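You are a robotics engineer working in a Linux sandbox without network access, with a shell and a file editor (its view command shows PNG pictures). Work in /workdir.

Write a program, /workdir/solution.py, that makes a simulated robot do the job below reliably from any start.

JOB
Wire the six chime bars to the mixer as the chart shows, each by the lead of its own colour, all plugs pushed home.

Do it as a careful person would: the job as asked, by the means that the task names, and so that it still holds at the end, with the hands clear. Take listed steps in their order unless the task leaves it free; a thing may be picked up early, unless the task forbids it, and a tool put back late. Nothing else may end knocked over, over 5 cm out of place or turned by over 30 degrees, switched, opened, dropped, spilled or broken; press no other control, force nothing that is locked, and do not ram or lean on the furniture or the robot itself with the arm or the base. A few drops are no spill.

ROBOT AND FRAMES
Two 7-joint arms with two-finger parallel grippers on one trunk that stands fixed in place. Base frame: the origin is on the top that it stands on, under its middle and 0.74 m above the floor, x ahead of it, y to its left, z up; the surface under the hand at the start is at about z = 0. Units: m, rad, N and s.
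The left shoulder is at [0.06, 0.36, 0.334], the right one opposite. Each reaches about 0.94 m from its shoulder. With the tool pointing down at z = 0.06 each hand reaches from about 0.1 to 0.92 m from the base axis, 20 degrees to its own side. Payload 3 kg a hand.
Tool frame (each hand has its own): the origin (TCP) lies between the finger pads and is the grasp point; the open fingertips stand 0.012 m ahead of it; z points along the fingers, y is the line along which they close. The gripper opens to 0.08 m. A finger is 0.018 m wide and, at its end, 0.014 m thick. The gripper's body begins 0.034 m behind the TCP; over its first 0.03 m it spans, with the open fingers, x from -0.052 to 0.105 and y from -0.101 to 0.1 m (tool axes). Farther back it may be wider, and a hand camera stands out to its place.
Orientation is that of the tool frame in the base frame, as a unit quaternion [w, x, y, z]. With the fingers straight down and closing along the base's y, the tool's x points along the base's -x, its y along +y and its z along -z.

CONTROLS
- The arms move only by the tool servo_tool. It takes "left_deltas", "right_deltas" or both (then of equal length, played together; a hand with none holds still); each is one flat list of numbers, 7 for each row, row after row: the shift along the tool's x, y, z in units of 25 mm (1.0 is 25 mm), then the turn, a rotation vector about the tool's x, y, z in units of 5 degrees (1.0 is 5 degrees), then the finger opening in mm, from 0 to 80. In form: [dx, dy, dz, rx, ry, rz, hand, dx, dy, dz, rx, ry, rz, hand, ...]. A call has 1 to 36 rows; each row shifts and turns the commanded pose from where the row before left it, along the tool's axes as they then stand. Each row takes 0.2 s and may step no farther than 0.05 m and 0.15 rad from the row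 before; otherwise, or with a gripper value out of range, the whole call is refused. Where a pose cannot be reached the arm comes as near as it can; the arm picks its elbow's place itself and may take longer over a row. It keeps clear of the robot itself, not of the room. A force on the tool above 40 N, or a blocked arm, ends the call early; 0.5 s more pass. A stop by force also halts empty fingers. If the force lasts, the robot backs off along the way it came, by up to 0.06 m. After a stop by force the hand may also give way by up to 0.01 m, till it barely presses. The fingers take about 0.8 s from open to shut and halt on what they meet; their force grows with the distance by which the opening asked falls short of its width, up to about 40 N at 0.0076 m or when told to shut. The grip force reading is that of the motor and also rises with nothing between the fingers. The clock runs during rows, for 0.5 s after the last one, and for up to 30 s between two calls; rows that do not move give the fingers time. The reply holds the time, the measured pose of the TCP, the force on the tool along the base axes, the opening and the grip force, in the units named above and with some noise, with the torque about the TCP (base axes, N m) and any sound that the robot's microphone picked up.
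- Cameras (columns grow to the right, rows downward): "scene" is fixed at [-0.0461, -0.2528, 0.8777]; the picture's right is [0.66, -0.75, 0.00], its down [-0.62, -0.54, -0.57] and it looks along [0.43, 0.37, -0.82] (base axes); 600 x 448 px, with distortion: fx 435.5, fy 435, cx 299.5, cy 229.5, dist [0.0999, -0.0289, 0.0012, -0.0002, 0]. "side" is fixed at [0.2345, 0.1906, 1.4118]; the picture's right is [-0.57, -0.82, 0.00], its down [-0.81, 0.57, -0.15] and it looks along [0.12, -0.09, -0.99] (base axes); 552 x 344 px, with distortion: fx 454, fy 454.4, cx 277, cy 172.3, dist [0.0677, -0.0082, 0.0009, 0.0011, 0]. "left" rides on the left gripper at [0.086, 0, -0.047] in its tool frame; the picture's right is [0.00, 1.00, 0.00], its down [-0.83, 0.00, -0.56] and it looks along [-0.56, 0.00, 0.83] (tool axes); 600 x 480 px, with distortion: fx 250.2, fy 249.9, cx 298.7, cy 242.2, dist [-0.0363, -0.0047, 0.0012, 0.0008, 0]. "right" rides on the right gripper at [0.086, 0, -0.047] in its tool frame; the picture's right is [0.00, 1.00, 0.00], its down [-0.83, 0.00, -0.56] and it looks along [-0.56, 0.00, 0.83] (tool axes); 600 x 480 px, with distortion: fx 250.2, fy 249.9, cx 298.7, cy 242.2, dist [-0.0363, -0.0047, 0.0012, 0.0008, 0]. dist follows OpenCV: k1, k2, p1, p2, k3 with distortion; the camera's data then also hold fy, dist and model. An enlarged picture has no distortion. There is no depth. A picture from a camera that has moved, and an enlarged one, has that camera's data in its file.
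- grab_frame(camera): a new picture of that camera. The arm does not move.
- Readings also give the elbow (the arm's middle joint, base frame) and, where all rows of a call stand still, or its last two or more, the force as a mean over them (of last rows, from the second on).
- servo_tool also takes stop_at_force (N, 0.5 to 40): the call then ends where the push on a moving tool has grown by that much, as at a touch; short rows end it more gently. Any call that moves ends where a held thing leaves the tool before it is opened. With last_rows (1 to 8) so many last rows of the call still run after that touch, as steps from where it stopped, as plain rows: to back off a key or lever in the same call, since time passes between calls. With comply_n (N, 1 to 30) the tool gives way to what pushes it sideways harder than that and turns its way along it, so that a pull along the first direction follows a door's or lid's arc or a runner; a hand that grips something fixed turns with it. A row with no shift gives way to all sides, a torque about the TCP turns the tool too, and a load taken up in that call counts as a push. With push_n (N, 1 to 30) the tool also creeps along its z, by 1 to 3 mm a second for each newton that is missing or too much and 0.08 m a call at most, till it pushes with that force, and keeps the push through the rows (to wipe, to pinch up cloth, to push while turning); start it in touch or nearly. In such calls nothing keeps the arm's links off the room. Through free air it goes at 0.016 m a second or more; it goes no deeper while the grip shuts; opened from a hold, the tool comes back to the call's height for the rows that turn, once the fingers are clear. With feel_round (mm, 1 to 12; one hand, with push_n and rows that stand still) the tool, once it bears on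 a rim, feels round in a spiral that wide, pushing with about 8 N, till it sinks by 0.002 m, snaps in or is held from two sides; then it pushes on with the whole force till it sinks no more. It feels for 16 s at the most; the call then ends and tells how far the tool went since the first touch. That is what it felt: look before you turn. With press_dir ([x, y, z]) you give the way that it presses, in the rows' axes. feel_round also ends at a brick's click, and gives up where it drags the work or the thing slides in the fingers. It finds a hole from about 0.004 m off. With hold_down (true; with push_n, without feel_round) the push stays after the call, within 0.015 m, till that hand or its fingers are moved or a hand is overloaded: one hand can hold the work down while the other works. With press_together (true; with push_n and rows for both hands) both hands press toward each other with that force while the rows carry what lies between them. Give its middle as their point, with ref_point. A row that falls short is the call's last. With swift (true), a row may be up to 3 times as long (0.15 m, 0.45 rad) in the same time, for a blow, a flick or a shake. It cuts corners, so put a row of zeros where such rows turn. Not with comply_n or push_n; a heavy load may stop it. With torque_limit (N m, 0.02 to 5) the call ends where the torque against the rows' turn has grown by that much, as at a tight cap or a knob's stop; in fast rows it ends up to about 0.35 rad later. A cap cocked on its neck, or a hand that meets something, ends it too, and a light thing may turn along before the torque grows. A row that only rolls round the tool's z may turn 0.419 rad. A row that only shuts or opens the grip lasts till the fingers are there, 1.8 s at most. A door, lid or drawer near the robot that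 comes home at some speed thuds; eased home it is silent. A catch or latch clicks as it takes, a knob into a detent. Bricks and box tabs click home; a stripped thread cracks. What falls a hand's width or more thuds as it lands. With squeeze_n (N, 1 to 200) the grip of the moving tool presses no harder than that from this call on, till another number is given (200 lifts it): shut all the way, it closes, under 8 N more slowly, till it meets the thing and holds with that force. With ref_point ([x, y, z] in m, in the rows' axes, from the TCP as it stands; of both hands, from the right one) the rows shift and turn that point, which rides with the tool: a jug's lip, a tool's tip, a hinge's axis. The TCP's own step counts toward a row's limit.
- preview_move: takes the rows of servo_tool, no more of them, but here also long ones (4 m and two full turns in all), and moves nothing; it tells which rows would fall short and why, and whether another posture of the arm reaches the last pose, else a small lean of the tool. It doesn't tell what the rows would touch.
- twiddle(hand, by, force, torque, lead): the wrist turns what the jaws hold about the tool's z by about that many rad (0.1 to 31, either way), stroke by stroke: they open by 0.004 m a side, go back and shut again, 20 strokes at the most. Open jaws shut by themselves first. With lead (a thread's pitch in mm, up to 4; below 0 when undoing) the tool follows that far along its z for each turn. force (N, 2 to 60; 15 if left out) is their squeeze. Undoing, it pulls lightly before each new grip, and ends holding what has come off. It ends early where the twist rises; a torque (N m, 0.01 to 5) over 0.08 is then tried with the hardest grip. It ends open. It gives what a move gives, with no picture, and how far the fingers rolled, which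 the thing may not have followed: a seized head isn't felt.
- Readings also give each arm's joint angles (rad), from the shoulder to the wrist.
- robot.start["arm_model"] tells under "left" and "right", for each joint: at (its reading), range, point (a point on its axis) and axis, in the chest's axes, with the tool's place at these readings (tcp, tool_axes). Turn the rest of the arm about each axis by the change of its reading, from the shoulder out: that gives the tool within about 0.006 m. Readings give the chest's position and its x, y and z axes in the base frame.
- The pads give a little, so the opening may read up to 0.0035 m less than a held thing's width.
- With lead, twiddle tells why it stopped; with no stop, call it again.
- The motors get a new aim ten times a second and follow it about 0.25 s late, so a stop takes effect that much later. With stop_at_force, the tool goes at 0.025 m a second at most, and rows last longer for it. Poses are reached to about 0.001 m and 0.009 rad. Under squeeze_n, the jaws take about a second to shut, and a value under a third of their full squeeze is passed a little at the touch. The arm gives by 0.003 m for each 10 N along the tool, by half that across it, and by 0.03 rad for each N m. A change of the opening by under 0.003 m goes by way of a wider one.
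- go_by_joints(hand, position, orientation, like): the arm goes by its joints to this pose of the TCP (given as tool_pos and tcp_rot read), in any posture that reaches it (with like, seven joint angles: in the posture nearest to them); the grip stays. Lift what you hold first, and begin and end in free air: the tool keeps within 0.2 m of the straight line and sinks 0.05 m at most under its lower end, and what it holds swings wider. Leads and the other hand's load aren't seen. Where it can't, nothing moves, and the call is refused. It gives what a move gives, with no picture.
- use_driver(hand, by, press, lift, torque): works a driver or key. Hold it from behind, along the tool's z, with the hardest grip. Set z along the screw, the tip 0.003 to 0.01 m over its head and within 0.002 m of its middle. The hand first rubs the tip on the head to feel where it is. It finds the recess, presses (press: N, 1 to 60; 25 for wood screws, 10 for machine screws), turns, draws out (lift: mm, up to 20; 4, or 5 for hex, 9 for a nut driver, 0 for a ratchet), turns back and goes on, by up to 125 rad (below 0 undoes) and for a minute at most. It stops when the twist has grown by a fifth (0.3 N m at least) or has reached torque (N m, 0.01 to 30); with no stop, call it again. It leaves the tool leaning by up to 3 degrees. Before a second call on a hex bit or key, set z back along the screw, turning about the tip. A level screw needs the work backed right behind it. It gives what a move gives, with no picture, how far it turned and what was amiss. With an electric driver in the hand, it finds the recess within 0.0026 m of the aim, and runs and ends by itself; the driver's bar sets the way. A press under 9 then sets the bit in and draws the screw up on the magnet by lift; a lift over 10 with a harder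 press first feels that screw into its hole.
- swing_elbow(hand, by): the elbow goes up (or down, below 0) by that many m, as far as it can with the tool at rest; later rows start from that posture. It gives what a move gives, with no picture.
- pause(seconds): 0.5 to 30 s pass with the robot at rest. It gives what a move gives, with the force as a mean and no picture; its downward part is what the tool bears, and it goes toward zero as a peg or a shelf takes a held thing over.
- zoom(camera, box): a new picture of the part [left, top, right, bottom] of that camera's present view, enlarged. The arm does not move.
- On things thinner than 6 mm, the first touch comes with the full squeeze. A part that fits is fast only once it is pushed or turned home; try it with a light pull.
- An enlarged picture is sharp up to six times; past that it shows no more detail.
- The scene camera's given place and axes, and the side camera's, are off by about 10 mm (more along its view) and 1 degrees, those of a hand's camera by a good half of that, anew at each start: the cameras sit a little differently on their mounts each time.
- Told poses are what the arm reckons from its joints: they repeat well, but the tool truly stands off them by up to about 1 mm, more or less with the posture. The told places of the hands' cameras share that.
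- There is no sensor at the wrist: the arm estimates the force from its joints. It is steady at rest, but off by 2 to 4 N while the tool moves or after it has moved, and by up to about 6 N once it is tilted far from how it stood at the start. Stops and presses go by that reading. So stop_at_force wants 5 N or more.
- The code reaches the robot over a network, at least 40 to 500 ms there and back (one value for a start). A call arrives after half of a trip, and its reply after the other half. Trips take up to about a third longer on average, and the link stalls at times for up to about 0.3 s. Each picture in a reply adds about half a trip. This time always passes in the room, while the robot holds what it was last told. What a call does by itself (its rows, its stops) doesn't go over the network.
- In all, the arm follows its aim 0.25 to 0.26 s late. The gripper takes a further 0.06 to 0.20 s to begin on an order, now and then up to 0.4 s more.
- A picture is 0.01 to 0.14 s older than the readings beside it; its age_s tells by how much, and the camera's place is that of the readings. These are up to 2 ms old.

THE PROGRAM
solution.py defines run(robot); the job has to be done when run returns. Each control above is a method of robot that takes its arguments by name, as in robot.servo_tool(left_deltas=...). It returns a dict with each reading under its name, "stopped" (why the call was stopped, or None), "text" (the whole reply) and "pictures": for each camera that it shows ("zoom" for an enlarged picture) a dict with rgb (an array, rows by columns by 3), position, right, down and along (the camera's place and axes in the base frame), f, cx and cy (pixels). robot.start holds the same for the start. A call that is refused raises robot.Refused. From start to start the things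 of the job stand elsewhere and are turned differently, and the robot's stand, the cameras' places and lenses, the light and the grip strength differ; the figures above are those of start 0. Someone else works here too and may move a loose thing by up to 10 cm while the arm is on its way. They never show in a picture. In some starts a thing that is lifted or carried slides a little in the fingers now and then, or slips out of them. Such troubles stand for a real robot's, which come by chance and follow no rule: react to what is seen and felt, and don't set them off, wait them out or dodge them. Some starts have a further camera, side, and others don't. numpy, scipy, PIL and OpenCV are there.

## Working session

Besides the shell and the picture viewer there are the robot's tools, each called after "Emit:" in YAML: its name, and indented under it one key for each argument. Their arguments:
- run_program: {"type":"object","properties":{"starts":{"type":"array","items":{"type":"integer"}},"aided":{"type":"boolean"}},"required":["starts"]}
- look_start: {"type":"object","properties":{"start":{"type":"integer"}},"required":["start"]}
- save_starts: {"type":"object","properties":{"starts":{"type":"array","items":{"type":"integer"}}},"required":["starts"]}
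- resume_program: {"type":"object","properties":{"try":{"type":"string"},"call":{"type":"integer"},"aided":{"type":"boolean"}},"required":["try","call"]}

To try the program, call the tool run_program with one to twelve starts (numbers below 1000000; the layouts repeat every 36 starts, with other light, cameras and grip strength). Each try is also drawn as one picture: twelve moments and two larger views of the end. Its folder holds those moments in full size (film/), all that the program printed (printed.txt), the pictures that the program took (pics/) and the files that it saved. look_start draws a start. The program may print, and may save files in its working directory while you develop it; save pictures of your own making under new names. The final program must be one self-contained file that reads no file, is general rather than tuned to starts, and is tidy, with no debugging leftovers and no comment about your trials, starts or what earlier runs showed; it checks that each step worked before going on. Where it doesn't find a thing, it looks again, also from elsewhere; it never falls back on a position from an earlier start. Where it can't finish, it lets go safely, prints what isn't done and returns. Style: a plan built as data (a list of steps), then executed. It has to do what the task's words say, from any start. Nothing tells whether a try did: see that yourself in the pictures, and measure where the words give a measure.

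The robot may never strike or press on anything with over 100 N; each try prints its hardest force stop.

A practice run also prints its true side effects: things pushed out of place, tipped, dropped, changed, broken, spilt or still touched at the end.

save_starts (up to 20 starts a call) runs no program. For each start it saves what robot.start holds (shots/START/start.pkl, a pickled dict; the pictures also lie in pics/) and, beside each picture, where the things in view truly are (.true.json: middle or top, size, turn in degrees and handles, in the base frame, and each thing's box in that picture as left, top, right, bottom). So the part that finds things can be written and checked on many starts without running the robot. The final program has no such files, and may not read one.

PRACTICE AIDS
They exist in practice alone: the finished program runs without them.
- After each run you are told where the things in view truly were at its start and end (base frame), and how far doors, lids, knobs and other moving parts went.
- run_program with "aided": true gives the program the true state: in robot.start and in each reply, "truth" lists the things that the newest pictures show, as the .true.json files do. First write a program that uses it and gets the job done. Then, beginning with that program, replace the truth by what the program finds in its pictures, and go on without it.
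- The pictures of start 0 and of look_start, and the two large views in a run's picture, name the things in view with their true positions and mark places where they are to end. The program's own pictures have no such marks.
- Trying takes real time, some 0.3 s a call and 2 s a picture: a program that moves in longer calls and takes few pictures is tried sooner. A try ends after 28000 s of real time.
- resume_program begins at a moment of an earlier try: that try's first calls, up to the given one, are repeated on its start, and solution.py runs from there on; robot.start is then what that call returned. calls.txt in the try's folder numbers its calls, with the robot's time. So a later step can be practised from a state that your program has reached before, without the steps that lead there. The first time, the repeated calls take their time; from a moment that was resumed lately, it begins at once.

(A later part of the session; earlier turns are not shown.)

Emit:
run_program:
  starts: [218,220,221,222,225,226,227,230,231,233,237,238]

```text
start 218: the program ran to its end; ended at 1087 s after 588 calls; force stops 0; side effects: none; picture: runs/033_start218/film.png
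truly, at the start (base frame, m): red pickup lead middle [0.439, -0.092, 0.004]; red jack plug middle [0.449, 0.144, 0.007], turned -68.0 degrees; red jack plug middle [0.447, -0.33, 0.007], turned 177.0 degrees; orange pickup lead middle [0.213, -0.118, 0.003]; orange jack plug middle [0.188, 0.118, 0.007], turned -153.0 degrees; orange jack plug middle [0.224, -0.356, 0.007], turned 2.0 degrees; yellow pickup lead middle [0.436, 0.019, 0.004]; yellow jack plug middle [0.424, 0.257, 0.007], turned 5.0 degrees; yellow jack plug middle [0.425, -0.218, 0.007], turned 177.0 degrees; green pickup lead middle [0.283, 0.123, 0.003]; green jack plug middle [0.283, -0.115, 0.007], turned 11.0 degrees; green jack plug middle [0.284, 0.361, 0.007], turned 5.0 degrees; blue pickup lead middle [0.335, -0.047, 0.003]; blue jack plug middle [0.329, -0.285, 0.007], turned 12.0 degrees; blue jack plug middle [0.341, 0.191, 0.007], turned 170.0 degrees; purple pickup lead middle [0.197, 0.022, 0.003]
truly, at the end (base frame, m): red pickup lead middle [0.363, 0.193, 0.018]; red jack plug middle [0.453, 0.32, 0.036], turned -92.0 degrees; red jack plug middle [0.453, 0.052, 0.036], turned -90.0 degrees; orange pickup lead middle [0.342, 0.114, 0.017]; orange jack plug middle [0.453, 0.25, 0.036], turned 89.0 degrees; orange jack plug middle [0.453, -0.017, 0.036], turned -88.0 degrees; yellow pickup lead middle [0.404, 0.133, 0.016]; yellow jack plug middle [0.453, 0.18, 0.036], turned -88.0 degrees; yellow jack plug middle [0.453, 0.087, 0.036], turned 90.0 degrees; green pickup lead middle [0.324, -0.141, 0.017]; green jack plug middle [0.453, -0.18, 0.036], turned -91.0 degrees; green jack plug middle [0.453, -0.087, 0.036], turned -90.0 degrees; blue pickup lead middle [0.342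, -0.111, 0.016]; blue jack plug middle [0.453, -0.25, 0.036], turned 103.0 degrees; blue jack plug middle [0.453, 0.017, 0.036], turned 89.0 degrees; purple pickup lead middle [0.34, -0.19, 0.022]
plug into the yellow bar: the left hand didn't get down to the table
plug into input 6: the right hand didn't get over the green plug
All six leads are wired.

start 220: the program ran to its end; ended at 1199 s after 597 calls; force stops 1, the hardest at 40 N; side effects: none; picture: runs/033_start220/film.png
truly, at the start (base frame, m): red pickup lead middle [0.318, 0.112, 0.003]; red jack plug middle [0.318, 0.35, 0.007], turned 178.0 degrees; red jack plug middle [0.318, -0.126, 0.007], turned 175.0 degrees; orange pickup lead middle [0.184, -0.02, 0.003]; orange jack plug middle [0.134, 0.213, 0.007], turned 178.0 degrees; orange jack plug middle [0.235, -0.252, 0.007], turned 17.0 degrees; yellow pickup lead middle [0.402, 0.083, 0.003]; yellow jack plug middle [0.395, 0.321, 0.007], turned 179.0 degrees; yellow jack plug middle [0.411, -0.155, 0.007], turned 175.0 degrees; green pickup lead middle [0.282, 0.088, 0.003]; green jack plug middle [0.282, -0.15, 0.007], turned 11.0 degrees; green jack plug middle [0.282, 0.326, 0.007], turned 5.0 degrees; blue pickup lead middle [0.366, 0.057, 0.003]; blue jack plug middle [0.371, -0.181, 0.007], turned 14.0 degrees; blue jack plug middle [0.36, 0.295, 0.007], turned 173.0 degrees; purple pickup lead middle [0.257, 0.209, 0.003]
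truly, at the end (base frame, m): red pickup lead middle [0.341, 0.291, 0.017]; red jack plug middle [0.453, 0.42, 0.036], turned -90.0 degrees; red jack plug middle [0.453, 0.153, 0.036], turned -90.0 degrees; orange pickup lead middle [0.34, 0.213, 0.025]; orange jack plug middle [0.453, 0.35, 0.036], turned 91.0 degrees; orange jack plug middle [0.453, 0.082, 0.036], turned -89.0 degrees; yellow pickup lead middle [0.323, 0.226, 0.018]; yellow jack plug middle [0.453, 0.28, 0.036], turned -87.0 degrees; yellow jack plug middle [0.453, 0.187, 0.036], turned -91.0 degrees; green pickup lead middle [0.323, -0.04, 0.018]; green jack plug middle [0.453, -0.08, 0.036], turned 93.0 degrees; green jack plug middle [0.453, 0.013, 0.036], turned -92.0 degrees; blue pickup lead middle [0.352, -0.031, 0.016]; blue jack plug middle [0.453, -0.15, 0.036], turned 94.0 degrees; blue jack plug middle [0.453, 0.117, 0.036], turned -91.0 degrees; purple pickup lead middle [0.341, -0.09, 0.017]
plug into input 3: the fingers didn't get down beside the blue plug
All six leads are wired.

start 221: the program ran to its end; ended at 990 s after 560 calls; force stops 0; side effects: none; picture: runs/033_start221/film.png
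truly, at the start (base frame, m): red pickup lead middle [0.318, 0.012, 0.003]; red jack plug middle [0.318, 0.25, 0.007], turned 177.0 degrees; red jack plug middle [0.318, -0.226, 0.007], turned 175.0 degrees; orange pickup lead middle [0.17, 0.02, 0.003]; orange jack plug middle [0.137, 0.256, 0.007], turned 174.0 degrees; orange jack plug middle [0.203, -0.216, 0.007], turned 13.0 degrees; yellow pickup lead middle [0.394, -0.103, 0.003]; yellow jack plug middle [0.359, 0.133, 0.007], turned 12.0 degrees; yellow jack plug middle [0.411, -0.34, 0.007], turned -178.0 degrees; green pickup lead middle [0.287, -0.022, 0.003]; green jack plug middle [0.287, -0.26, 0.007], turned 12.0 degrees; green jack plug middle [0.287, 0.216, 0.007], turned 6.0 degrees; blue pickup lead middle [0.408, 0.04, 0.003]; blue jack plug middle [0.422, -0.197, 0.007], turned 17.0 degrees; blue jack plug middle [0.394, 0.278, 0.007], turned 49.0 degrees; purple pickup lead middle [0.253, 0.001, 0.003]
truly, at the end (base frame, m): red pickup lead middle [0.34, 0.18, 0.027]; red jack plug middle [0.453, 0.32, 0.036], turned 90.0 degrees; red jack plug middle [0.453, 0.052, 0.036], turned -90.0 degrees; orange pickup lead middle [0.339, 0.115, 0.025]; orange jack plug middle [0.453, 0.25, 0.036], turned -90.0 degrees; orange jack plug middle [0.453, -0.018, 0.036], turned -93.0 degrees; yellow pickup lead middle [0.337, 0.157, 0.021]; yellow jack plug middle [0.453, 0.18, 0.036], turned -90.0 degrees; yellow jack plug middle [0.453, 0.087, 0.036], turned -95.0 degrees; green pickup lead middle [0.323, -0.129, 0.021]; green jack plug middle [0.453, -0.18, 0.036], turned -88.0 degrees; green jack plug middle [0.453, -0.088, 0.036], turned 90.0 degrees; blue pickup lead middle [0.342, -0.113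, 0.016]; blue jack plug middle [0.453, -0.25, 0.036], turned 91.0 degrees; blue jack plug middle [0.453, 0.017, 0.036], turned -89.0 degrees; purple pickup lead middle [0.341, -0.184, 0.027]
All six leads are wired.

start 222: the program ran to its end; ended at 1211 s after 718 calls; force stops 0; side effects: none; picture: runs/033_start222/film.png
truly, at the start (base frame, m): red pickup lead middle [0.298, 0.087, 0.003]; red jack plug middle [0.29, 0.325, 0.007], turned 179.0 degrees; red jack plug middle [0.304, -0.151, 0.007], turned 178.0 degrees; orange pickup lead middle [0.169, 0.022, 0.003]; orange jack plug middle [0.198, 0.258, 0.007], turned 149.0 degrees; orange jack plug middle [0.141, -0.214, 0.007], turned -1.0 degrees; yellow pickup lead middle [0.445, -0.05, 0.003]; yellow jack plug middle [0.45, 0.188, 0.007], turned 176.0 degrees; yellow jack plug middle [0.44, -0.288, 0.007], turned 172.0 degrees; green pickup lead middle [0.264, -0.083, 0.005]; green jack plug middle [0.276, -0.318, 0.007], turned -2.0 degrees; green jack plug middle [0.177, 0.127, 0.01], turned -110.0 degrees; blue pickup lead middle [0.347, -0.054, 0.003]; blue jack plug middle [0.352, -0.291, 0.007], turned 14.0 degrees; blue jack plug middle [0.342, 0.184, 0.007], turned 173.0 degrees; purple pickup lead middle [0.25, 0.033, 0.003]
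truly, at the end (base frame, m): red pickup lead middle [0.341, 0.188, 0.017]; red jack plug middle [0.453, 0.32, 0.036], turned -94.0 degrees; red jack plug middle [0.453, 0.053, 0.036], turned -87.0 degrees; orange pickup lead middle [0.34, 0.111, 0.026]; orange jack plug middle [0.453, 0.25, 0.036], turned -92.0 degrees; orange jack plug middle [0.453, -0.018, 0.036], turned 92.0 degrees; yellow pickup lead middle [0.325, 0.119, 0.021]; yellow jack plug middle [0.453, 0.18, 0.036], turned -90.0 degrees; yellow jack plug middle [0.453, 0.087, 0.036], turned -89.0 degrees; green pickup lead middle [0.371, -0.137, 0.021]; green jack plug middle [0.453, -0.18, 0.036], turned -91.0 degrees; green jack plug middle [0.453, -0.088, 0.036], turned -90.0 degrees; blue pickup lead middle [0.346, -0.119, 0.016]; blue jack plug middle [0.453, -0.25, 0.036], turned -90.0 degrees; blue jack plug middle [0.453, 0.017, 0.036], turned -89.0 degrees; purple pickup lead middle [0.343, -0.195, 0.017]
plug into input 3: the fingers didn't get down beside the blue plug
plug into input 3: the fingers didn't get down beside the blue plug
All six leads are wired.

start 225: the program ran to its end; ended at 1147 s after 588 calls; force stops 1, the hardest at 40 N; side effects: none; picture: runs/033_start225/film.png
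truly, at the start (base frame, m): red pickup lead middle [0.318, 0.03, 0.003]; red jack plug middle [0.321, 0.268, 0.007], turned 177.0 degrees; red jack plug middle [0.315, -0.208, 0.007], turned 174.0 degrees; orange pickup lead middle [0.163, -0.038, 0.003]; orange jack plug middle [0.138, 0.198, 0.007], turned 172.0 degrees; orange jack plug middle [0.188, -0.275, 0.007], turned 11.0 degrees; yellow pickup lead middle [0.424, -0.005, 0.003]; yellow jack plug middle [0.43, 0.232, 0.007], turned 176.0 degrees; yellow jack plug middle [0.418, -0.243, 0.007], turned 172.0 degrees; green pickup lead middle [0.282, -0.012, 0.003]; green jack plug middle [0.282, -0.25, 0.007], turned 10.0 degrees; green jack plug middle [0.282, 0.226, 0.007], turned 5.0 degrees; blue pickup lead middle [0.367, -0.087, 0.003]; blue jack plug middle [0.379, -0.325, 0.007], turned 16.0 degrees; blue jack plug middle [0.355, 0.15, 0.007], turned 175.0 degrees; purple pickup lead middle [0.244, -0.024, 0.003]
truly, at the end (base frame, m): red pickup lead middle [0.342, 0.19, 0.016]; red jack plug middle [0.453, 0.32, 0.036], turned 89.0 degrees; red jack plug middle [0.453, 0.052, 0.036], turned 103.0 degrees; orange pickup lead middle [0.34, 0.114, 0.023]; orange jack plug middle [0.453, 0.25, 0.036], turned 74.0 degrees; orange jack plug middle [0.453, -0.018, 0.036], turned -91.0 degrees; yellow pickup lead middle [0.323, 0.128, 0.017]; yellow jack plug middle [0.453, 0.18, 0.036], turned 88.0 degrees; yellow jack plug middle [0.453, 0.087, 0.036], turned -92.0 degrees; green pickup lead middle [0.336, -0.114, 0.016]; green jack plug middle [0.453, -0.18, 0.036], turned 90.0 degrees; green jack plug middle [0.453, -0.088, 0.036], turned -91.0 degrees; blue pickup lead middle [0.369, -0.145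, 0.013]; blue jack plug middle [0.453, -0.25, 0.036], turned 92.0 degrees; blue jack plug middle [0.453, 0.017, 0.036], turned 89.0 degrees; purple pickup lead middle [0.339, -0.19, 0.024]
rake the leads clear of the row: the right hand didn't get down to the table
All six leads are wired.

start 226: the program ran to its end; ended at 1022 s after 576 calls; force stops 0; side effects: none; picture: runs/033_start226/film.png
truly, at the start (base frame, m): red pickup lead middle [0.317, -0.038, 0.003]; red jack plug middle [0.318, 0.2, 0.007], turned 177.0 degrees; red jack plug middle [0.316, -0.276, 0.007], turned 175.0 degrees; orange pickup lead middle [0.197, -0.019, 0.003]; orange jack plug middle [0.206, 0.219, 0.007], turned 164.0 degrees; orange jack plug middle [0.189, -0.257, 0.007], turned 3.0 degrees; yellow pickup lead middle [0.423, 0.052, 0.003]; yellow jack plug middle [0.409, 0.29, 0.007], turned -180.0 degrees; yellow jack plug middle [0.437, -0.185, 0.007], turned 165.0 degrees; green pickup lead middle [0.282, -0.012, 0.003]; green jack plug middle [0.282, -0.25, 0.007], turned 11.0 degrees; green jack plug middle [0.282, 0.226, 0.007], turned 5.0 degrees; blue pickup lead middle [0.405, -0.139, 0.003]; blue jack plug middle [0.376, -0.375, 0.007], turned 173.0 degrees; blue jack plug middle [0.436, 0.096, 0.007], turned -24.0 degrees; purple pickup lead middle [0.235, -0.083, 0.003]
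truly, at the end (base frame, m): red pickup lead middle [0.344, 0.176, 0.019]; red jack plug middle [0.453, 0.32, 0.036], turned -90.0 degrees; red jack plug middle [0.453, 0.053, 0.036], turned -94.0 degrees; orange pickup lead middle [0.34, 0.114, 0.02]; orange jack plug middle [0.453, 0.25, 0.036], turned -90.0 degrees; orange jack plug middle [0.453, -0.017, 0.036], turned -88.0 degrees; yellow pickup lead middle [0.362, 0.107, 0.014]; yellow jack plug middle [0.453, 0.18, 0.036], turned -86.0 degrees; yellow jack plug middle [0.453, 0.088, 0.036], turned -92.0 degrees; green pickup lead middle [0.324, -0.141, 0.016]; green jack plug middle [0.453, -0.18, 0.036], turned -93.0 degrees; green jack plug middle [0.453, -0.087, 0.036], turned -89.0 degrees; blue pickup lead middle [0.343, -0.119, 0.019]; blue jack plug middle [0.453, -0.25, 0.036], turned 89.0 degrees; blue jack plug middle [0.453, 0.018, 0.036], turned 90.0 degrees; purple pickup lead middle [0.34, -0.19, 0.023]
All six leads are wired.

start 227: the program ran to its end; ended at 1128 s after 639 calls; force stops 0; side effects: none; picture: runs/033_start227/film.png
truly, at the start (base frame, m): red pickup lead middle [0.316, -0.002, 0.003]; red jack plug middle [0.319, 0.236, 0.007], turned 177.0 degrees; red jack plug middle [0.314, -0.24, 0.007], turned 174.0 degrees; orange pickup lead middle [0.188, 0.013, 0.003]; orange jack plug middle [0.176, 0.251, 0.007], turned 169.0 degrees; orange jack plug middle [0.201, -0.224, 0.007], turned 8.0 degrees; yellow pickup lead middle [0.397, -0.056, 0.003]; yellow jack plug middle [0.393, 0.182, 0.007], turned 178.0 degrees; yellow jack plug middle [0.402, -0.294, 0.007], turned 174.0 degrees; green pickup lead middle [0.282, -0.012, 0.003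]; green jack plug middle [0.282, -0.25, 0.007], turned 11.0 degrees; green jack plug middle [0.282, 0.226, 0.007], turned 5.0 degrees; blue pickup lead middle [0.431, 0.044, 0.003]; blue jack plug middle [0.447, -0.193, 0.007], turned 17.0 degrees; blue jack plug middle [0.417, 0.282, 0.007], turned 175.0 degrees; purple pickup lead middle [0.234, -0.008, 0.003]
truly, at the end (base frame, m): red pickup lead middle [0.341, 0.182, 0.02]; red jack plug middle [0.453, 0.32, 0.036], turned -90.0 degrees; red jack plug middle [0.453, 0.053, 0.036], turned -90.0 degrees; orange pickup lead middle [0.338, 0.114, 0.024]; orange jack plug middle [0.453, 0.25, 0.036], turned -91.0 degrees; orange jack plug middle [0.453, -0.017, 0.036], turned 93.0 degrees; yellow pickup lead middle [0.33, 0.146, 0.02]; yellow jack plug middle [0.453, 0.18, 0.036], turned -90.0 degrees; yellow jack plug middle [0.453, 0.087, 0.036], turned 94.0 degrees; green pickup lead middle [0.324, -0.146, 0.016]; green jack plug middle [0.453, -0.18, 0.036], turned -93.0 degrees; green jack plug middle [0.453, -0.087, 0.036], turned -89.0 degrees; blue pickup lead middle [0.342, -0.111, 0.016]; blue jack plug middle [0.453, -0.25, 0.036], turned 91.0 degrees; blue jack plug middle [0.453, 0.017, 0.036], turned -89.0 degrees; purple pickup lead middle [0.34, -0.188, 0.022]
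plug into the yellow bar: the left hand didn't get down to the table
All six leads are wired.

start 230: the program ran to its end; ended at 1259 s after 636 calls; force stops 0; side effects: none; picture: runs/033_start230/film.png
truly, at the start (base frame, m): red pickup lead middle [0.353, 0.12, 0.004]; red jack plug middle [0.391, 0.354, 0.007], turned -11.0 degrees; red jack plug middle [0.302, -0.111, 0.007], turned 167.0 degrees; orange pickup lead middle [0.189, -0.079, 0.003]; orange jack plug middle [0.172, 0.159, 0.007], turned 170.0 degrees; orange jack plug middle [0.207, -0.316, 0.007], turned 9.0 degrees; yellow pickup lead middle [0.428, 0.033, 0.003]; yellow jack plug middle [0.442, 0.27, 0.007], turned 174.0 degrees; yellow jack plug middle [0.413, -0.205, 0.007], turned 170.0 degrees; green pickup lead middle [0.299, -0.044, 0.003]; green jack plug middle [0.296, -0.282, 0.007], turned 180.0 degrees; green jack plug middle [0.33, 0.19, 0.007], turned -18.0 degrees; blue pickup lead middle [0.344, -0.076, 0.003]; blue jack plug middle [0.336, -0.309, 0.007], turned -5.0 degrees; blue jack plug middle [0.337, 0.158, 0.007], turned -4.0 degrees; purple pickup lead middle [0.267, 0.09, 0.003]
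truly, at the end (base frame, m): red pickup lead middle [0.34, 0.181, 0.023]; red jack plug middle [0.453, 0.32, 0.036], turned -90.0 degrees; red jack plug middle [0.453, 0.053, 0.036], turned -90.0 degrees; orange pickup lead middle [0.34, 0.114, 0.024]; orange jack plug middle [0.453, 0.25, 0.036], turned -87.0 degrees; orange jack plug middle [0.453, -0.017, 0.036], turned -89.0 degrees; yellow pickup lead middle [0.329, 0.137, 0.017]; yellow jack plug middle [0.453, 0.18, 0.036], turned 90.0 degrees; yellow jack plug middle [0.453, 0.087, 0.036], turned 91.0 degrees; green pickup lead middle [0.327, -0.155, 0.023]; green jack plug middle [0.453, -0.18, 0.036], turned -89.0 degrees; green jack plug middle [0.453, -0.087, 0.036], turned 92.0 degrees; blue pickup lead middle [0.345, -0.123, 0.018]; blue jack plug middle [0.453, -0.25, 0.036], turned -111.0 degrees; blue jack plug middle [0.453, 0.017, 0.036], turned 90.0 degrees; purple pickup lead middle [0.339, -0.181, 0.024]
plug into input 3: the fingers didn't get down beside the blue plug
plug into input 3: the fingers didn't get down beside the blue plug
plug into input 3: the fingers didn't get down beside the blue plug
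plug into input 3: the fingers didn't get down beside the blue plug
All six leads are wired.

start 231: the program ran to its end; ended at 1276 s after 747 calls; force stops 1, the hardest at 40 N; side effects: none; picture: runs/033_start231/film.png
truly, at the start (base frame, m): red pickup lead middle [0.314, -0.039, 0.003]; red jack plug middle [0.313, 0.199, 0.007], turned 178.0 degrees; red jack plug middle [0.316, -0.277, 0.007], turned 175.0 degrees; orange pickup lead middle [0.201, -0.029, 0.003]; orange jack plug middle [0.209, 0.209, 0.007], turned 164.0 degrees; orange jack plug middle [0.193, -0.267, 0.007], turned 3.0 degrees; yellow pickup lead middle [0.406, 0.032, 0.006]; yellow jack plug middle [0.436, 0.268, 0.007], turned -12.0 degrees; yellow jack plug middle [0.369, -0.203, 0.007], turned 168.0 degrees; green pickup lead middle [0.419, -0.051, 0.004]; green jack plug middle [0.434, -0.288, 0.007], turned 3.0 degrees; green jack plug middle [0.399, 0.186, 0.007], turned -173.0 degrees; blue pickup lead middle [0.418, -0.143, 0.003]; blue jack plug middle [0.378, -0.378, 0.007], turned 167.0 degrees; blue jack plug middle [0.451, 0.093, 0.007], turned 7.0 degrees; purple pickup lead middle [0.261, 0.052, 0.003]
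truly, at the end (base frame, m): red pickup lead middle [0.341, 0.142, 0.017]; red jack plug middle [0.453, 0.27, 0.036], turned 90.0 degrees; red jack plug middle [0.453, 0.003, 0.036], turned -87.0 degrees; orange pickup lead middle [0.34, 0.063, 0.025]; orange jack plug middle [0.453, 0.2, 0.036], turned -88.0 degrees; orange jack plug middle [0.453, -0.067, 0.036], turned -89.0 degrees; yellow pickup lead middle [0.342, 0.114, 0.017]; yellow jack plug middle [0.453, 0.13, 0.036], turned -90.0 degrees; yellow jack plug middle [0.453, 0.037, 0.036], turned -91.0 degrees; green pickup lead middle [0.328, -0.199, 0.015]; green jack plug middle [0.453, -0.23, 0.036], turned -90.0 degrees; green jack plug middle [0.453, -0.137, 0.036], turned -89.0 degrees; blue pickup lead middle [0.342, -0.169, 0.02]; blue jack plug middle [0.453, -0.3, 0.036], turned 87.0 degrees; blue jack plug middle [0.453, -0.032, 0.036], turned 91.0 degrees; purple pickup lead middle [0.34, -0.24, 0.02]
drag the blue cable: the fingers didn't get the blue cable
plug into input 3: the fingers didn't get down beside the blue plug
plug into input 3: the fingers didn't get down beside the blue plug
plug into input 3: the fingers didn't get down beside the blue plug
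plug into input 3: the fingers didn't get down beside the blue plug
plug into the green bar: the fingers didn't get down beside the green plug
plug into the green bar: the right hand didn't get over the green plug
All six leads are wired.

start 233: the program ran to its end; ended at 1134 s after 565 calls; force stops 0; side effects: none; picture: runs/033_start233/film.png
truly, at the start (base frame, m): red pickup lead middle [0.37, 0.115, 0.004]; red jack plug middle [0.4, 0.35, 0.007], turned -7.0 degrees; red jack plug middle [0.316, -0.115, 0.007], turned 170.0 degrees; orange pickup lead middle [0.192, -0.026, 0.003]; orange jack plug middle [0.182, 0.212, 0.007], turned 168.0 degrees; orange jack plug middle [0.202, -0.263, 0.007], turned 7.0 degrees; yellow pickup lead middle [0.423, -0.07, 0.003]; yellow jack plug middle [0.43, 0.168, 0.007], turned 175.0 degrees; yellow jack plug middle [0.416, -0.308, 0.007], turned 172.0 degrees; green pickup lead middle [0.302, -0.003, 0.005]; green jack plug middle [0.307, -0.24, 0.007], turned 2.0 degrees; green jack plug middle [0.351, 0.226, 0.007], turned 159.0 degrees; blue pickup lead middle [0.342, 0.025, 0.003]; blue jack plug middle [0.35, -0.212, 0.007], turned -3.0 degrees; blue jack plug middle [0.33, 0.261, 0.007], turned -180.0 degrees; purple pickup lead middle [0.265, 0.116, 0.003]
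truly, at the end (base frame, m): red pickup lead middle [0.342, 0.19, 0.016]; red jack plug middle [0.453, 0.32, 0.036], turned 89.0 degrees; red jack plug middle [0.453, 0.052, 0.036], turned 92.0 degrees; orange pickup lead middle [0.34, 0.112, 0.022]; orange jack plug middle [0.453, 0.25, 0.036], turned -88.0 degrees; orange jack plug middle [0.453, -0.018, 0.036], turned -89.0 degrees; yellow pickup lead middle [0.331, 0.111, 0.018]; yellow jack plug middle [0.453, 0.18, 0.036], turned -89.0 degrees; yellow jack plug middle [0.453, 0.087, 0.036], turned -90.0 degrees; green pickup lead middle [0.328, -0.113, 0.015]; green jack plug middle [0.453, -0.18, 0.036], turned 93.0 degrees; green jack plug middle [0.453, -0.088, 0.036], turned 90.0 degrees; blue pickup lead middle [0.352, -0.097, 0.017]; blue jack plug middle [0.453, -0.25, 0.036], turned -90.0 degrees; blue jack plug middle [0.453, 0.017, 0.036], turned -90.0 degrees; purple pickup lead middle [0.341, -0.19, 0.019]
plug into input 5: the right hand didn't get over the purple plug
All six leads are wired.

start 237: the program ran to its end; ended at 1078 s after 636 calls; force stops 0; side effects: none; picture: runs/033_start237/film.png
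truly, at the start (base frame, m): red pickup lead middle [0.444, 0.065, 0.004]; red jack plug middle [0.431, 0.302, 0.007], turned -179.0 degrees; red jack plug middle [0.443, -0.172, 0.007], turned -21.0 degrees; orange pickup lead middle [0.201, 0.04, 0.003]; orange jack plug middle [0.195, 0.278, 0.007], turned 10.0 degrees; orange jack plug middle [0.208, -0.197, 0.007], turned 10.0 degrees; yellow pickup lead middle [0.388, 0.043, 0.003]; yellow jack plug middle [0.385, 0.281, 0.007], turned 178.0 degrees; yellow jack plug middle [0.391, -0.195, 0.007], turned 174.0 degrees; green pickup lead middle [0.258, 0.117, 0.003]; green jack plug middle [0.285, -0.12, 0.007], turned 18.0 degrees; green jack plug middle [0.231, 0.353, 0.007], turned 12.0 degrees; blue pickup lead middle [0.439, -0.03, 0.003]; blue jack plug middle [0.45, -0.267, 0.007], turned 178.0 degrees; blue jack plug middle [0.43, 0.206, 0.011], turned -1.0 degrees; purple pickup lead middle [0.215, -0.106, 0.004]
truly, at the end (base frame, m): red pickup lead middle [0.406, 0.14, 0.029]; red jack plug middle [0.453, 0.32, 0.036], turned -89.0 degrees; red jack plug middle [0.453, 0.052, 0.036], turned -89.0 degrees; orange pickup lead middle [0.34, 0.113, 0.023]; orange jack plug middle [0.453, 0.25, 0.036], turned 102.0 degrees; orange jack plug middle [0.453, -0.017, 0.036], turned 92.0 degrees; yellow pickup lead middle [0.323, 0.135, 0.017]; yellow jack plug middle [0.453, 0.18, 0.036], turned 88.0 degrees; yellow jack plug middle [0.453, 0.087, 0.036], turned -91.0 degrees; green pickup lead middle [0.325, -0.147, 0.017]; green jack plug middle [0.453, -0.18, 0.036], turned -96.0 degrees; green jack plug middle [0.453, -0.087, 0.036], turned -90.0 degrees; blue pickup lead middle [0.349, -0.102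, 0.015]; blue jack plug middle [0.453, -0.25, 0.036], turned -92.0 degrees; blue jack plug middle [0.453, 0.018, 0.036], turned -89.0 degrees; purple pickup lead middle [0.34, -0.188, 0.02]
drag the purple cable: the right hand didn't get down to the table
plug into the purple bar: the left hand didn't get over the purple plug
All six leads are wired.

start 238: the program ran to its end; ended at 905 s after 553 calls; force stops 1, the hardest at 40 N; side effects: none; picture: runs/033_start238/film.png
truly, at the start (base frame, m): red pickup lead middle [0.354, 0.107, 0.025]; red jack plug middle [0.294, 0.318, 0.007], turned -180.0 degrees; red jack plug middle [0.529, -0.012, 0.072], turned 80.0 degrees; orange pickup lead middle [0.211, -0.091, 0.003]; orange jack plug middle [0.192, 0.147, 0.007], turned 170.0 degrees; orange jack plug middle [0.23, -0.328, 0.007], turned 9.0 degrees; yellow pickup lead middle [0.392, 0.111, 0.003]; yellow jack plug middle [0.397, 0.349, 0.007], turned 176.0 degrees; yellow jack plug middle [0.387, -0.127, 0.007], turned 172.0 degrees; green pickup lead middle [0.303, -0.017, 0.003]; green jack plug middle [0.308, -0.254, 0.007], turned 5.0 degrees; green jack plug middle [0.301, 0.22, 0.007], turned -175.0 degrees; blue pickup lead middle [0.425, -0.058, 0.003]; blue jack plug middle [0.446, -0.295, 0.007], turned 18.0 degrees; blue jack plug middle [0.405, 0.179, 0.007], turned 177.0 degrees; purple pickup lead middle [0.266, -0.036, 0.003]
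truly, at the end (base frame, m): red pickup lead middle [0.351, 0.172, 0.016]; red jack plug middle [0.453, 0.32, 0.036], turned 90.0 degrees; red jack plug middle [0.453, 0.052, 0.036], turned 91.0 degrees; orange pickup lead middle [0.34, 0.114, 0.023]; orange jack plug middle [0.453, 0.25, 0.036], turned 87.0 degrees; orange jack plug middle [0.453, -0.018, 0.036], turned -89.0 degrees; yellow pickup lead middle [0.325, 0.142, 0.016]; yellow jack plug middle [0.453, 0.18, 0.036], turned 82.0 degrees; yellow jack plug middle [0.453, 0.087, 0.036], turned -91.0 degrees; green pickup lead middle [0.324, -0.145, 0.017]; green jack plug middle [0.453, -0.18, 0.036], turned 93.0 degrees; green jack plug middle [0.453, -0.088, 0.036], turned -90.0 degrees; blue pickup lead middle [0.368, -0.088, 0.018]; blue jack plug middle [0.453, -0.25, 0.036], turned -91.0 degrees; blue jack plug middle [0.453, 0.018, 0.036], turned 92.0 degrees; purple pickup lead middle [0.34, -0.188, 0.024]
plug into input 6: the fingers didn't get down beside the green plug
All six leads are wired.
```

```bash
cd /workdir && cat purple.py && python3 purple.py 033 && ls -la view/a.png
```

```text
import sys,glob,cv2,numpy as np
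rows=[]
for r in sorted(glob.glob('runs/%s_*'%sys.argv[1])):
    z=sorted(glob.glob(r+'/pics/*_zoom.png'),key=lambda f:int(f.split('/')[-1].split('_')[0]))[-12:]
    for k in (0,4):
        im=cv2.resize(cv2.imread(z[k]),(300,240),interpolation=cv2.INTER_AREA)
        cv2.putText(im,r.split('start')[1]+' '+z[k].split('/')[-1][:-9],(4,16),0,0.5,(0,0,0),2); rows.append(im)
while len(rows)%6: rows.append(0*rows[0])
cv2.imwrite('view/a.png',np.vstack([np.hstack(rows[i:i+6]) for i in range(0,len(rows),6)]))
-rw-r--r-- 1 agent agent 2398043 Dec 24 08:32 view/a.png
```

View /workdir/view/a.png

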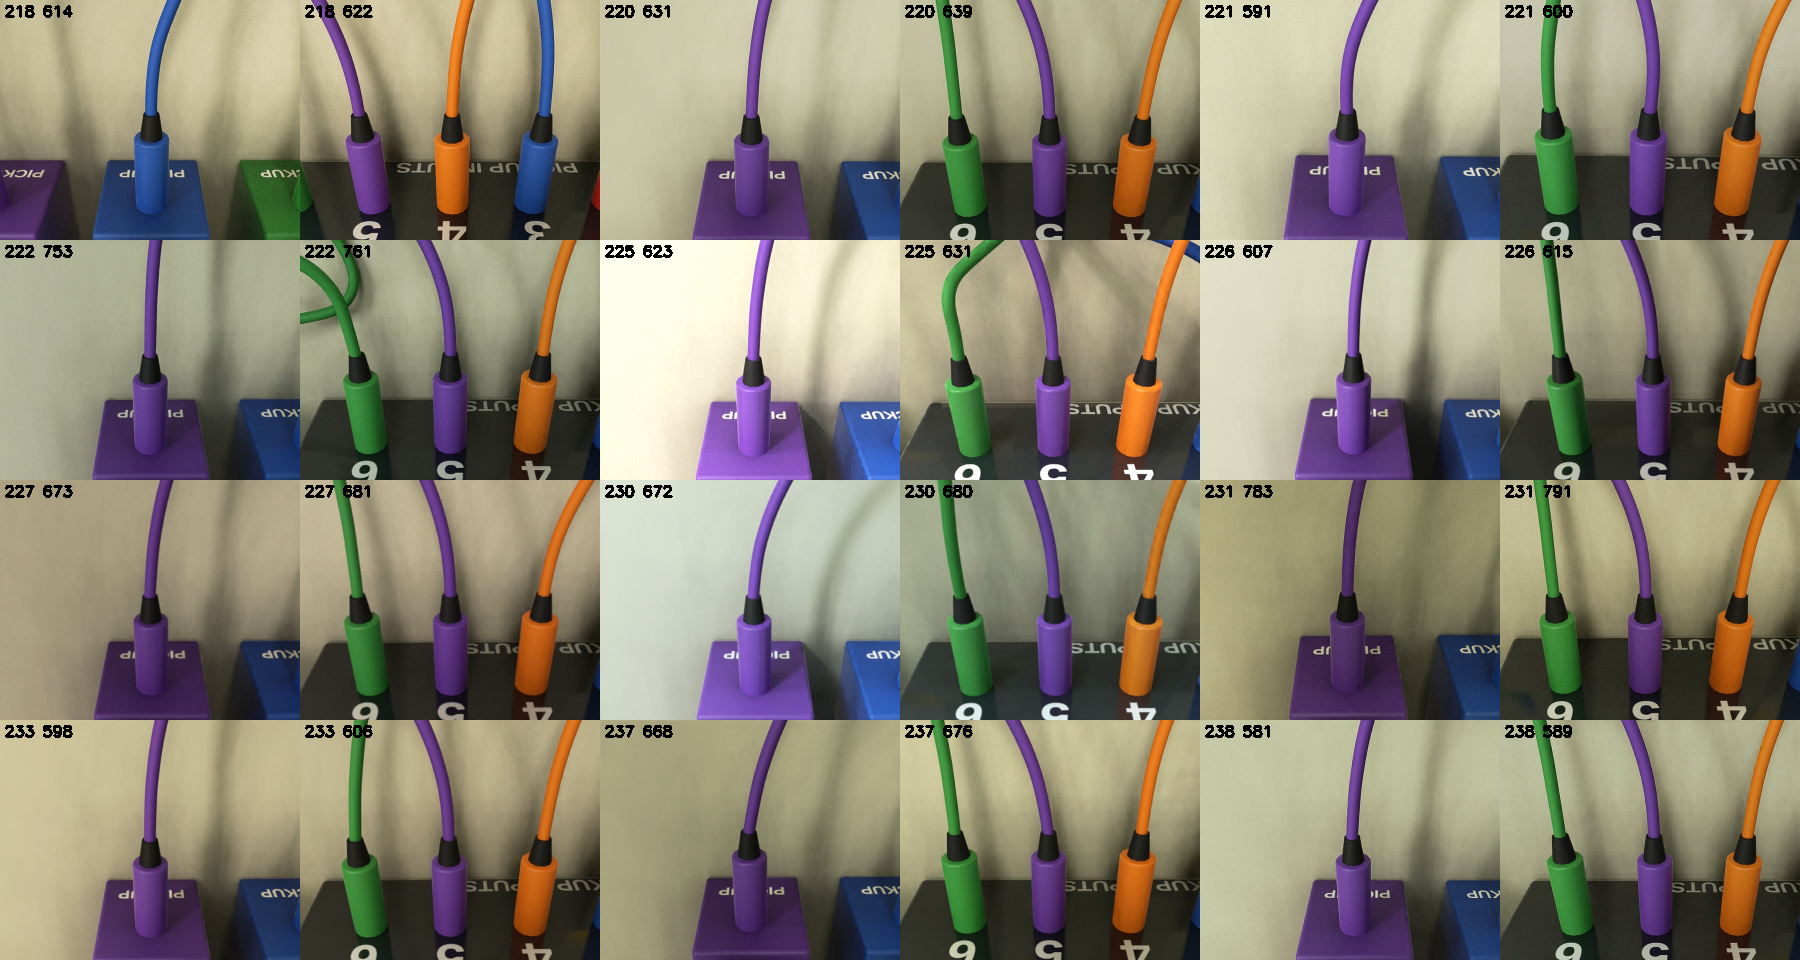

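```bash
cd /workdir && python3 - <<'E'
import glob,cv2,numpy as np
z=sorted(glob.glob('runs/033_start218/pics/*_zoom.png'),key=lambda f:int(f.split('/')[-1].split('_')[0]))[-15:]
rows=[]
for f in z:
    im=cv2.resize(cv2.imread(f),(330,264),interpolation=cv2.INTER_AREA)
    cv2.putText(im,f.split('/')[-1][:-9],(4,16),0,0.5,(0,0,0),2); rows.append(im)
cv2.imwrite('view/b.png',np.vstack([np.hstack(rows[i:i+5]) for i in range(0,15,5)]))
E
tail -45 runs/033_start218/calls.txt | cut -c1-150; md5sum solution.py
```

```text
543 1010.8 s servo_tool
544 1011.1 s zoom
545 1013.3 s servo_tool
546 1013.6 s zoom
547 1015.5 s servo_tool
548 1022.5 s servo_tool
549 1024.0 s servo_tool
550 1026.2 s servo_tool
551 1026.4 s zoom
552 1027.5 s servo_tool
553 1030.1 s go_by_joints
554 1031.4 s servo_tool
555 1031.7 s zoom
556 1033.4 s servo_tool
557 1033.6 s zoom
558 1035.4 s servo_tool
559 1035.7 s zoom
560 1037.8 s servo_tool
561 1038.0 s zoom
562 1039.5 s servo_tool
563 1039.8 s zoom
564 1041.3 s servo_tool
565 1041.5 s zoom
566 1043.0 s servo_tool
567 1043.3 s zoom
568 1044.8 s servo_tool
569 1045.1 s zoom
570 1046.6 s servo_tool
571 1046.8 s zoom
572 1048.9 s servo_tool
573 1049.2 s zoom
574 1050.9 s servo_tool
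575 1051.1 s zoom
576 1052.8 s servo_tool
577 1053.1 s zoom
578 1054.3 s servo_tool
579 1055.5 s servo_tool
580 1058.0 s servo_tool
581 1059.8 s servo_tool
582 1077.2 s servo_tool
583 1079.1 s servo_tool
584 1081.2 s servo_tool
585 1081.4 s zoom
586 1082.7 s servo_tool
587 1086.8 s go_by_joints
1862916c3ef5948caa5d242573b6547d  solution.py
```

View /workdir/view/b.png

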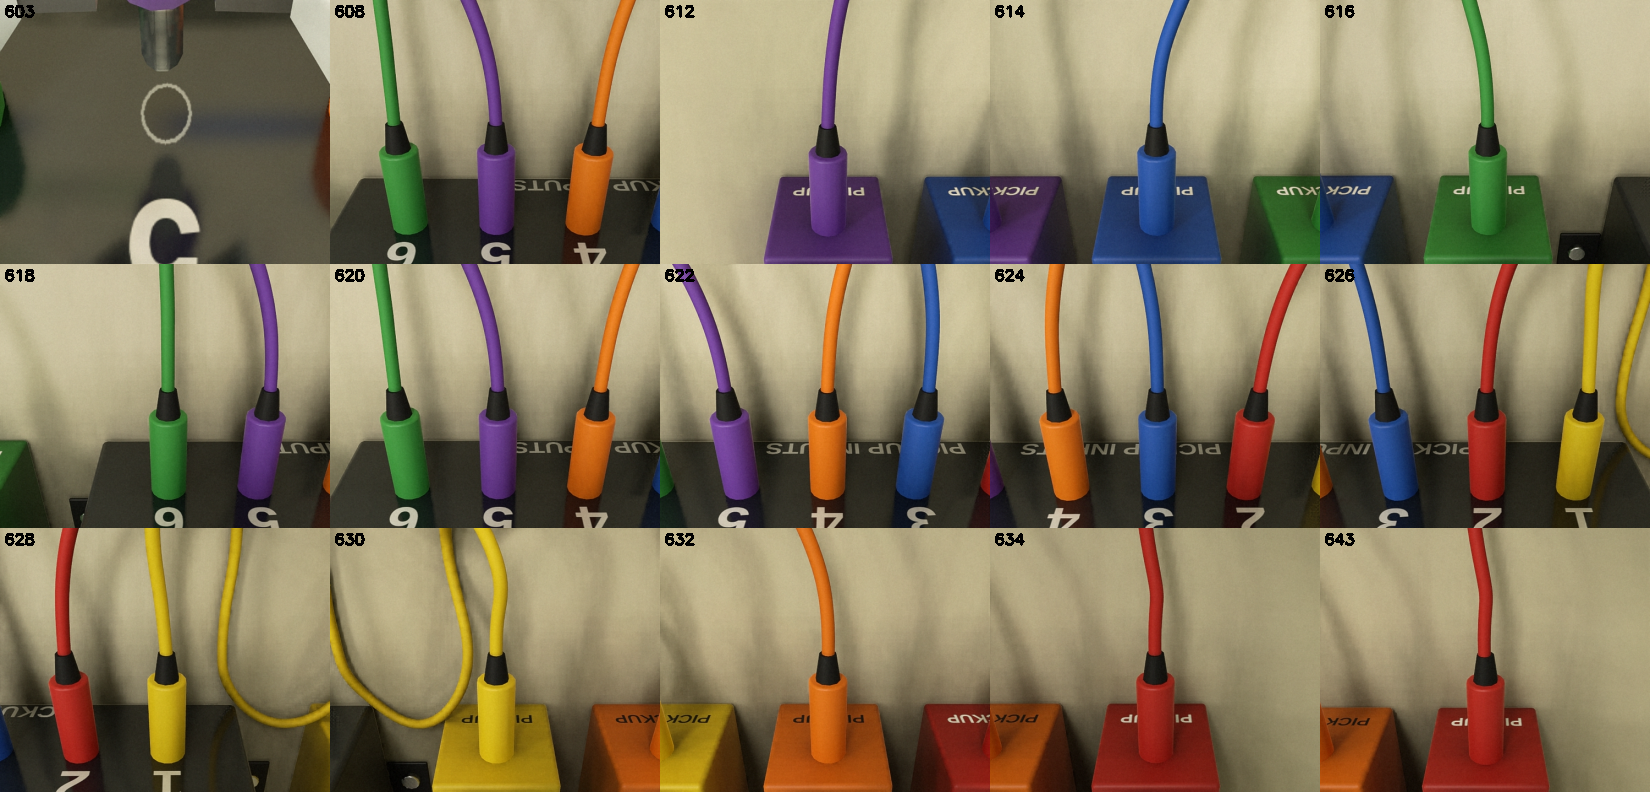

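View /workdir/runs/033_start218/film.png

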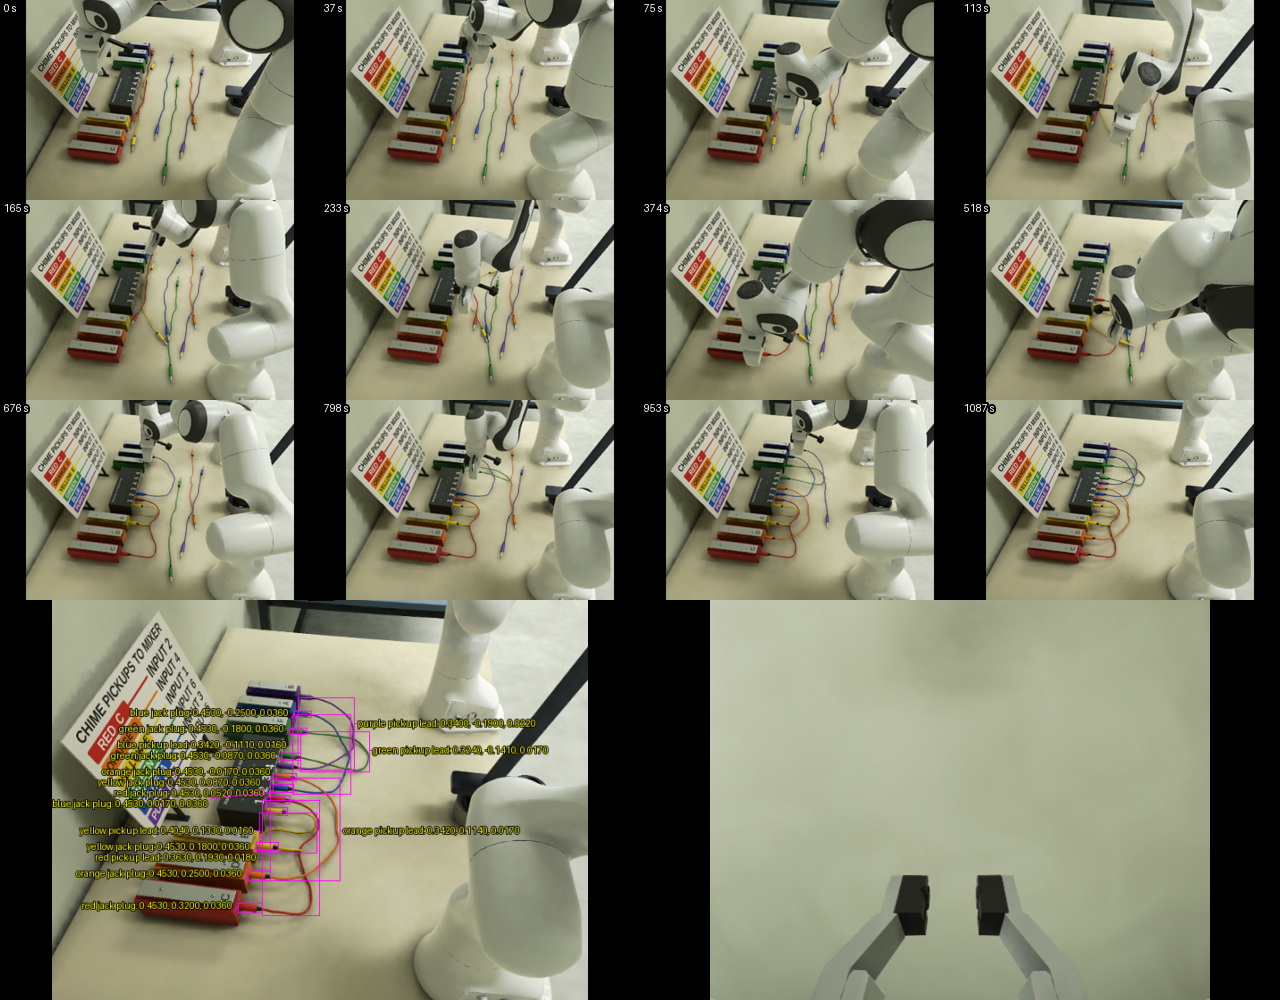

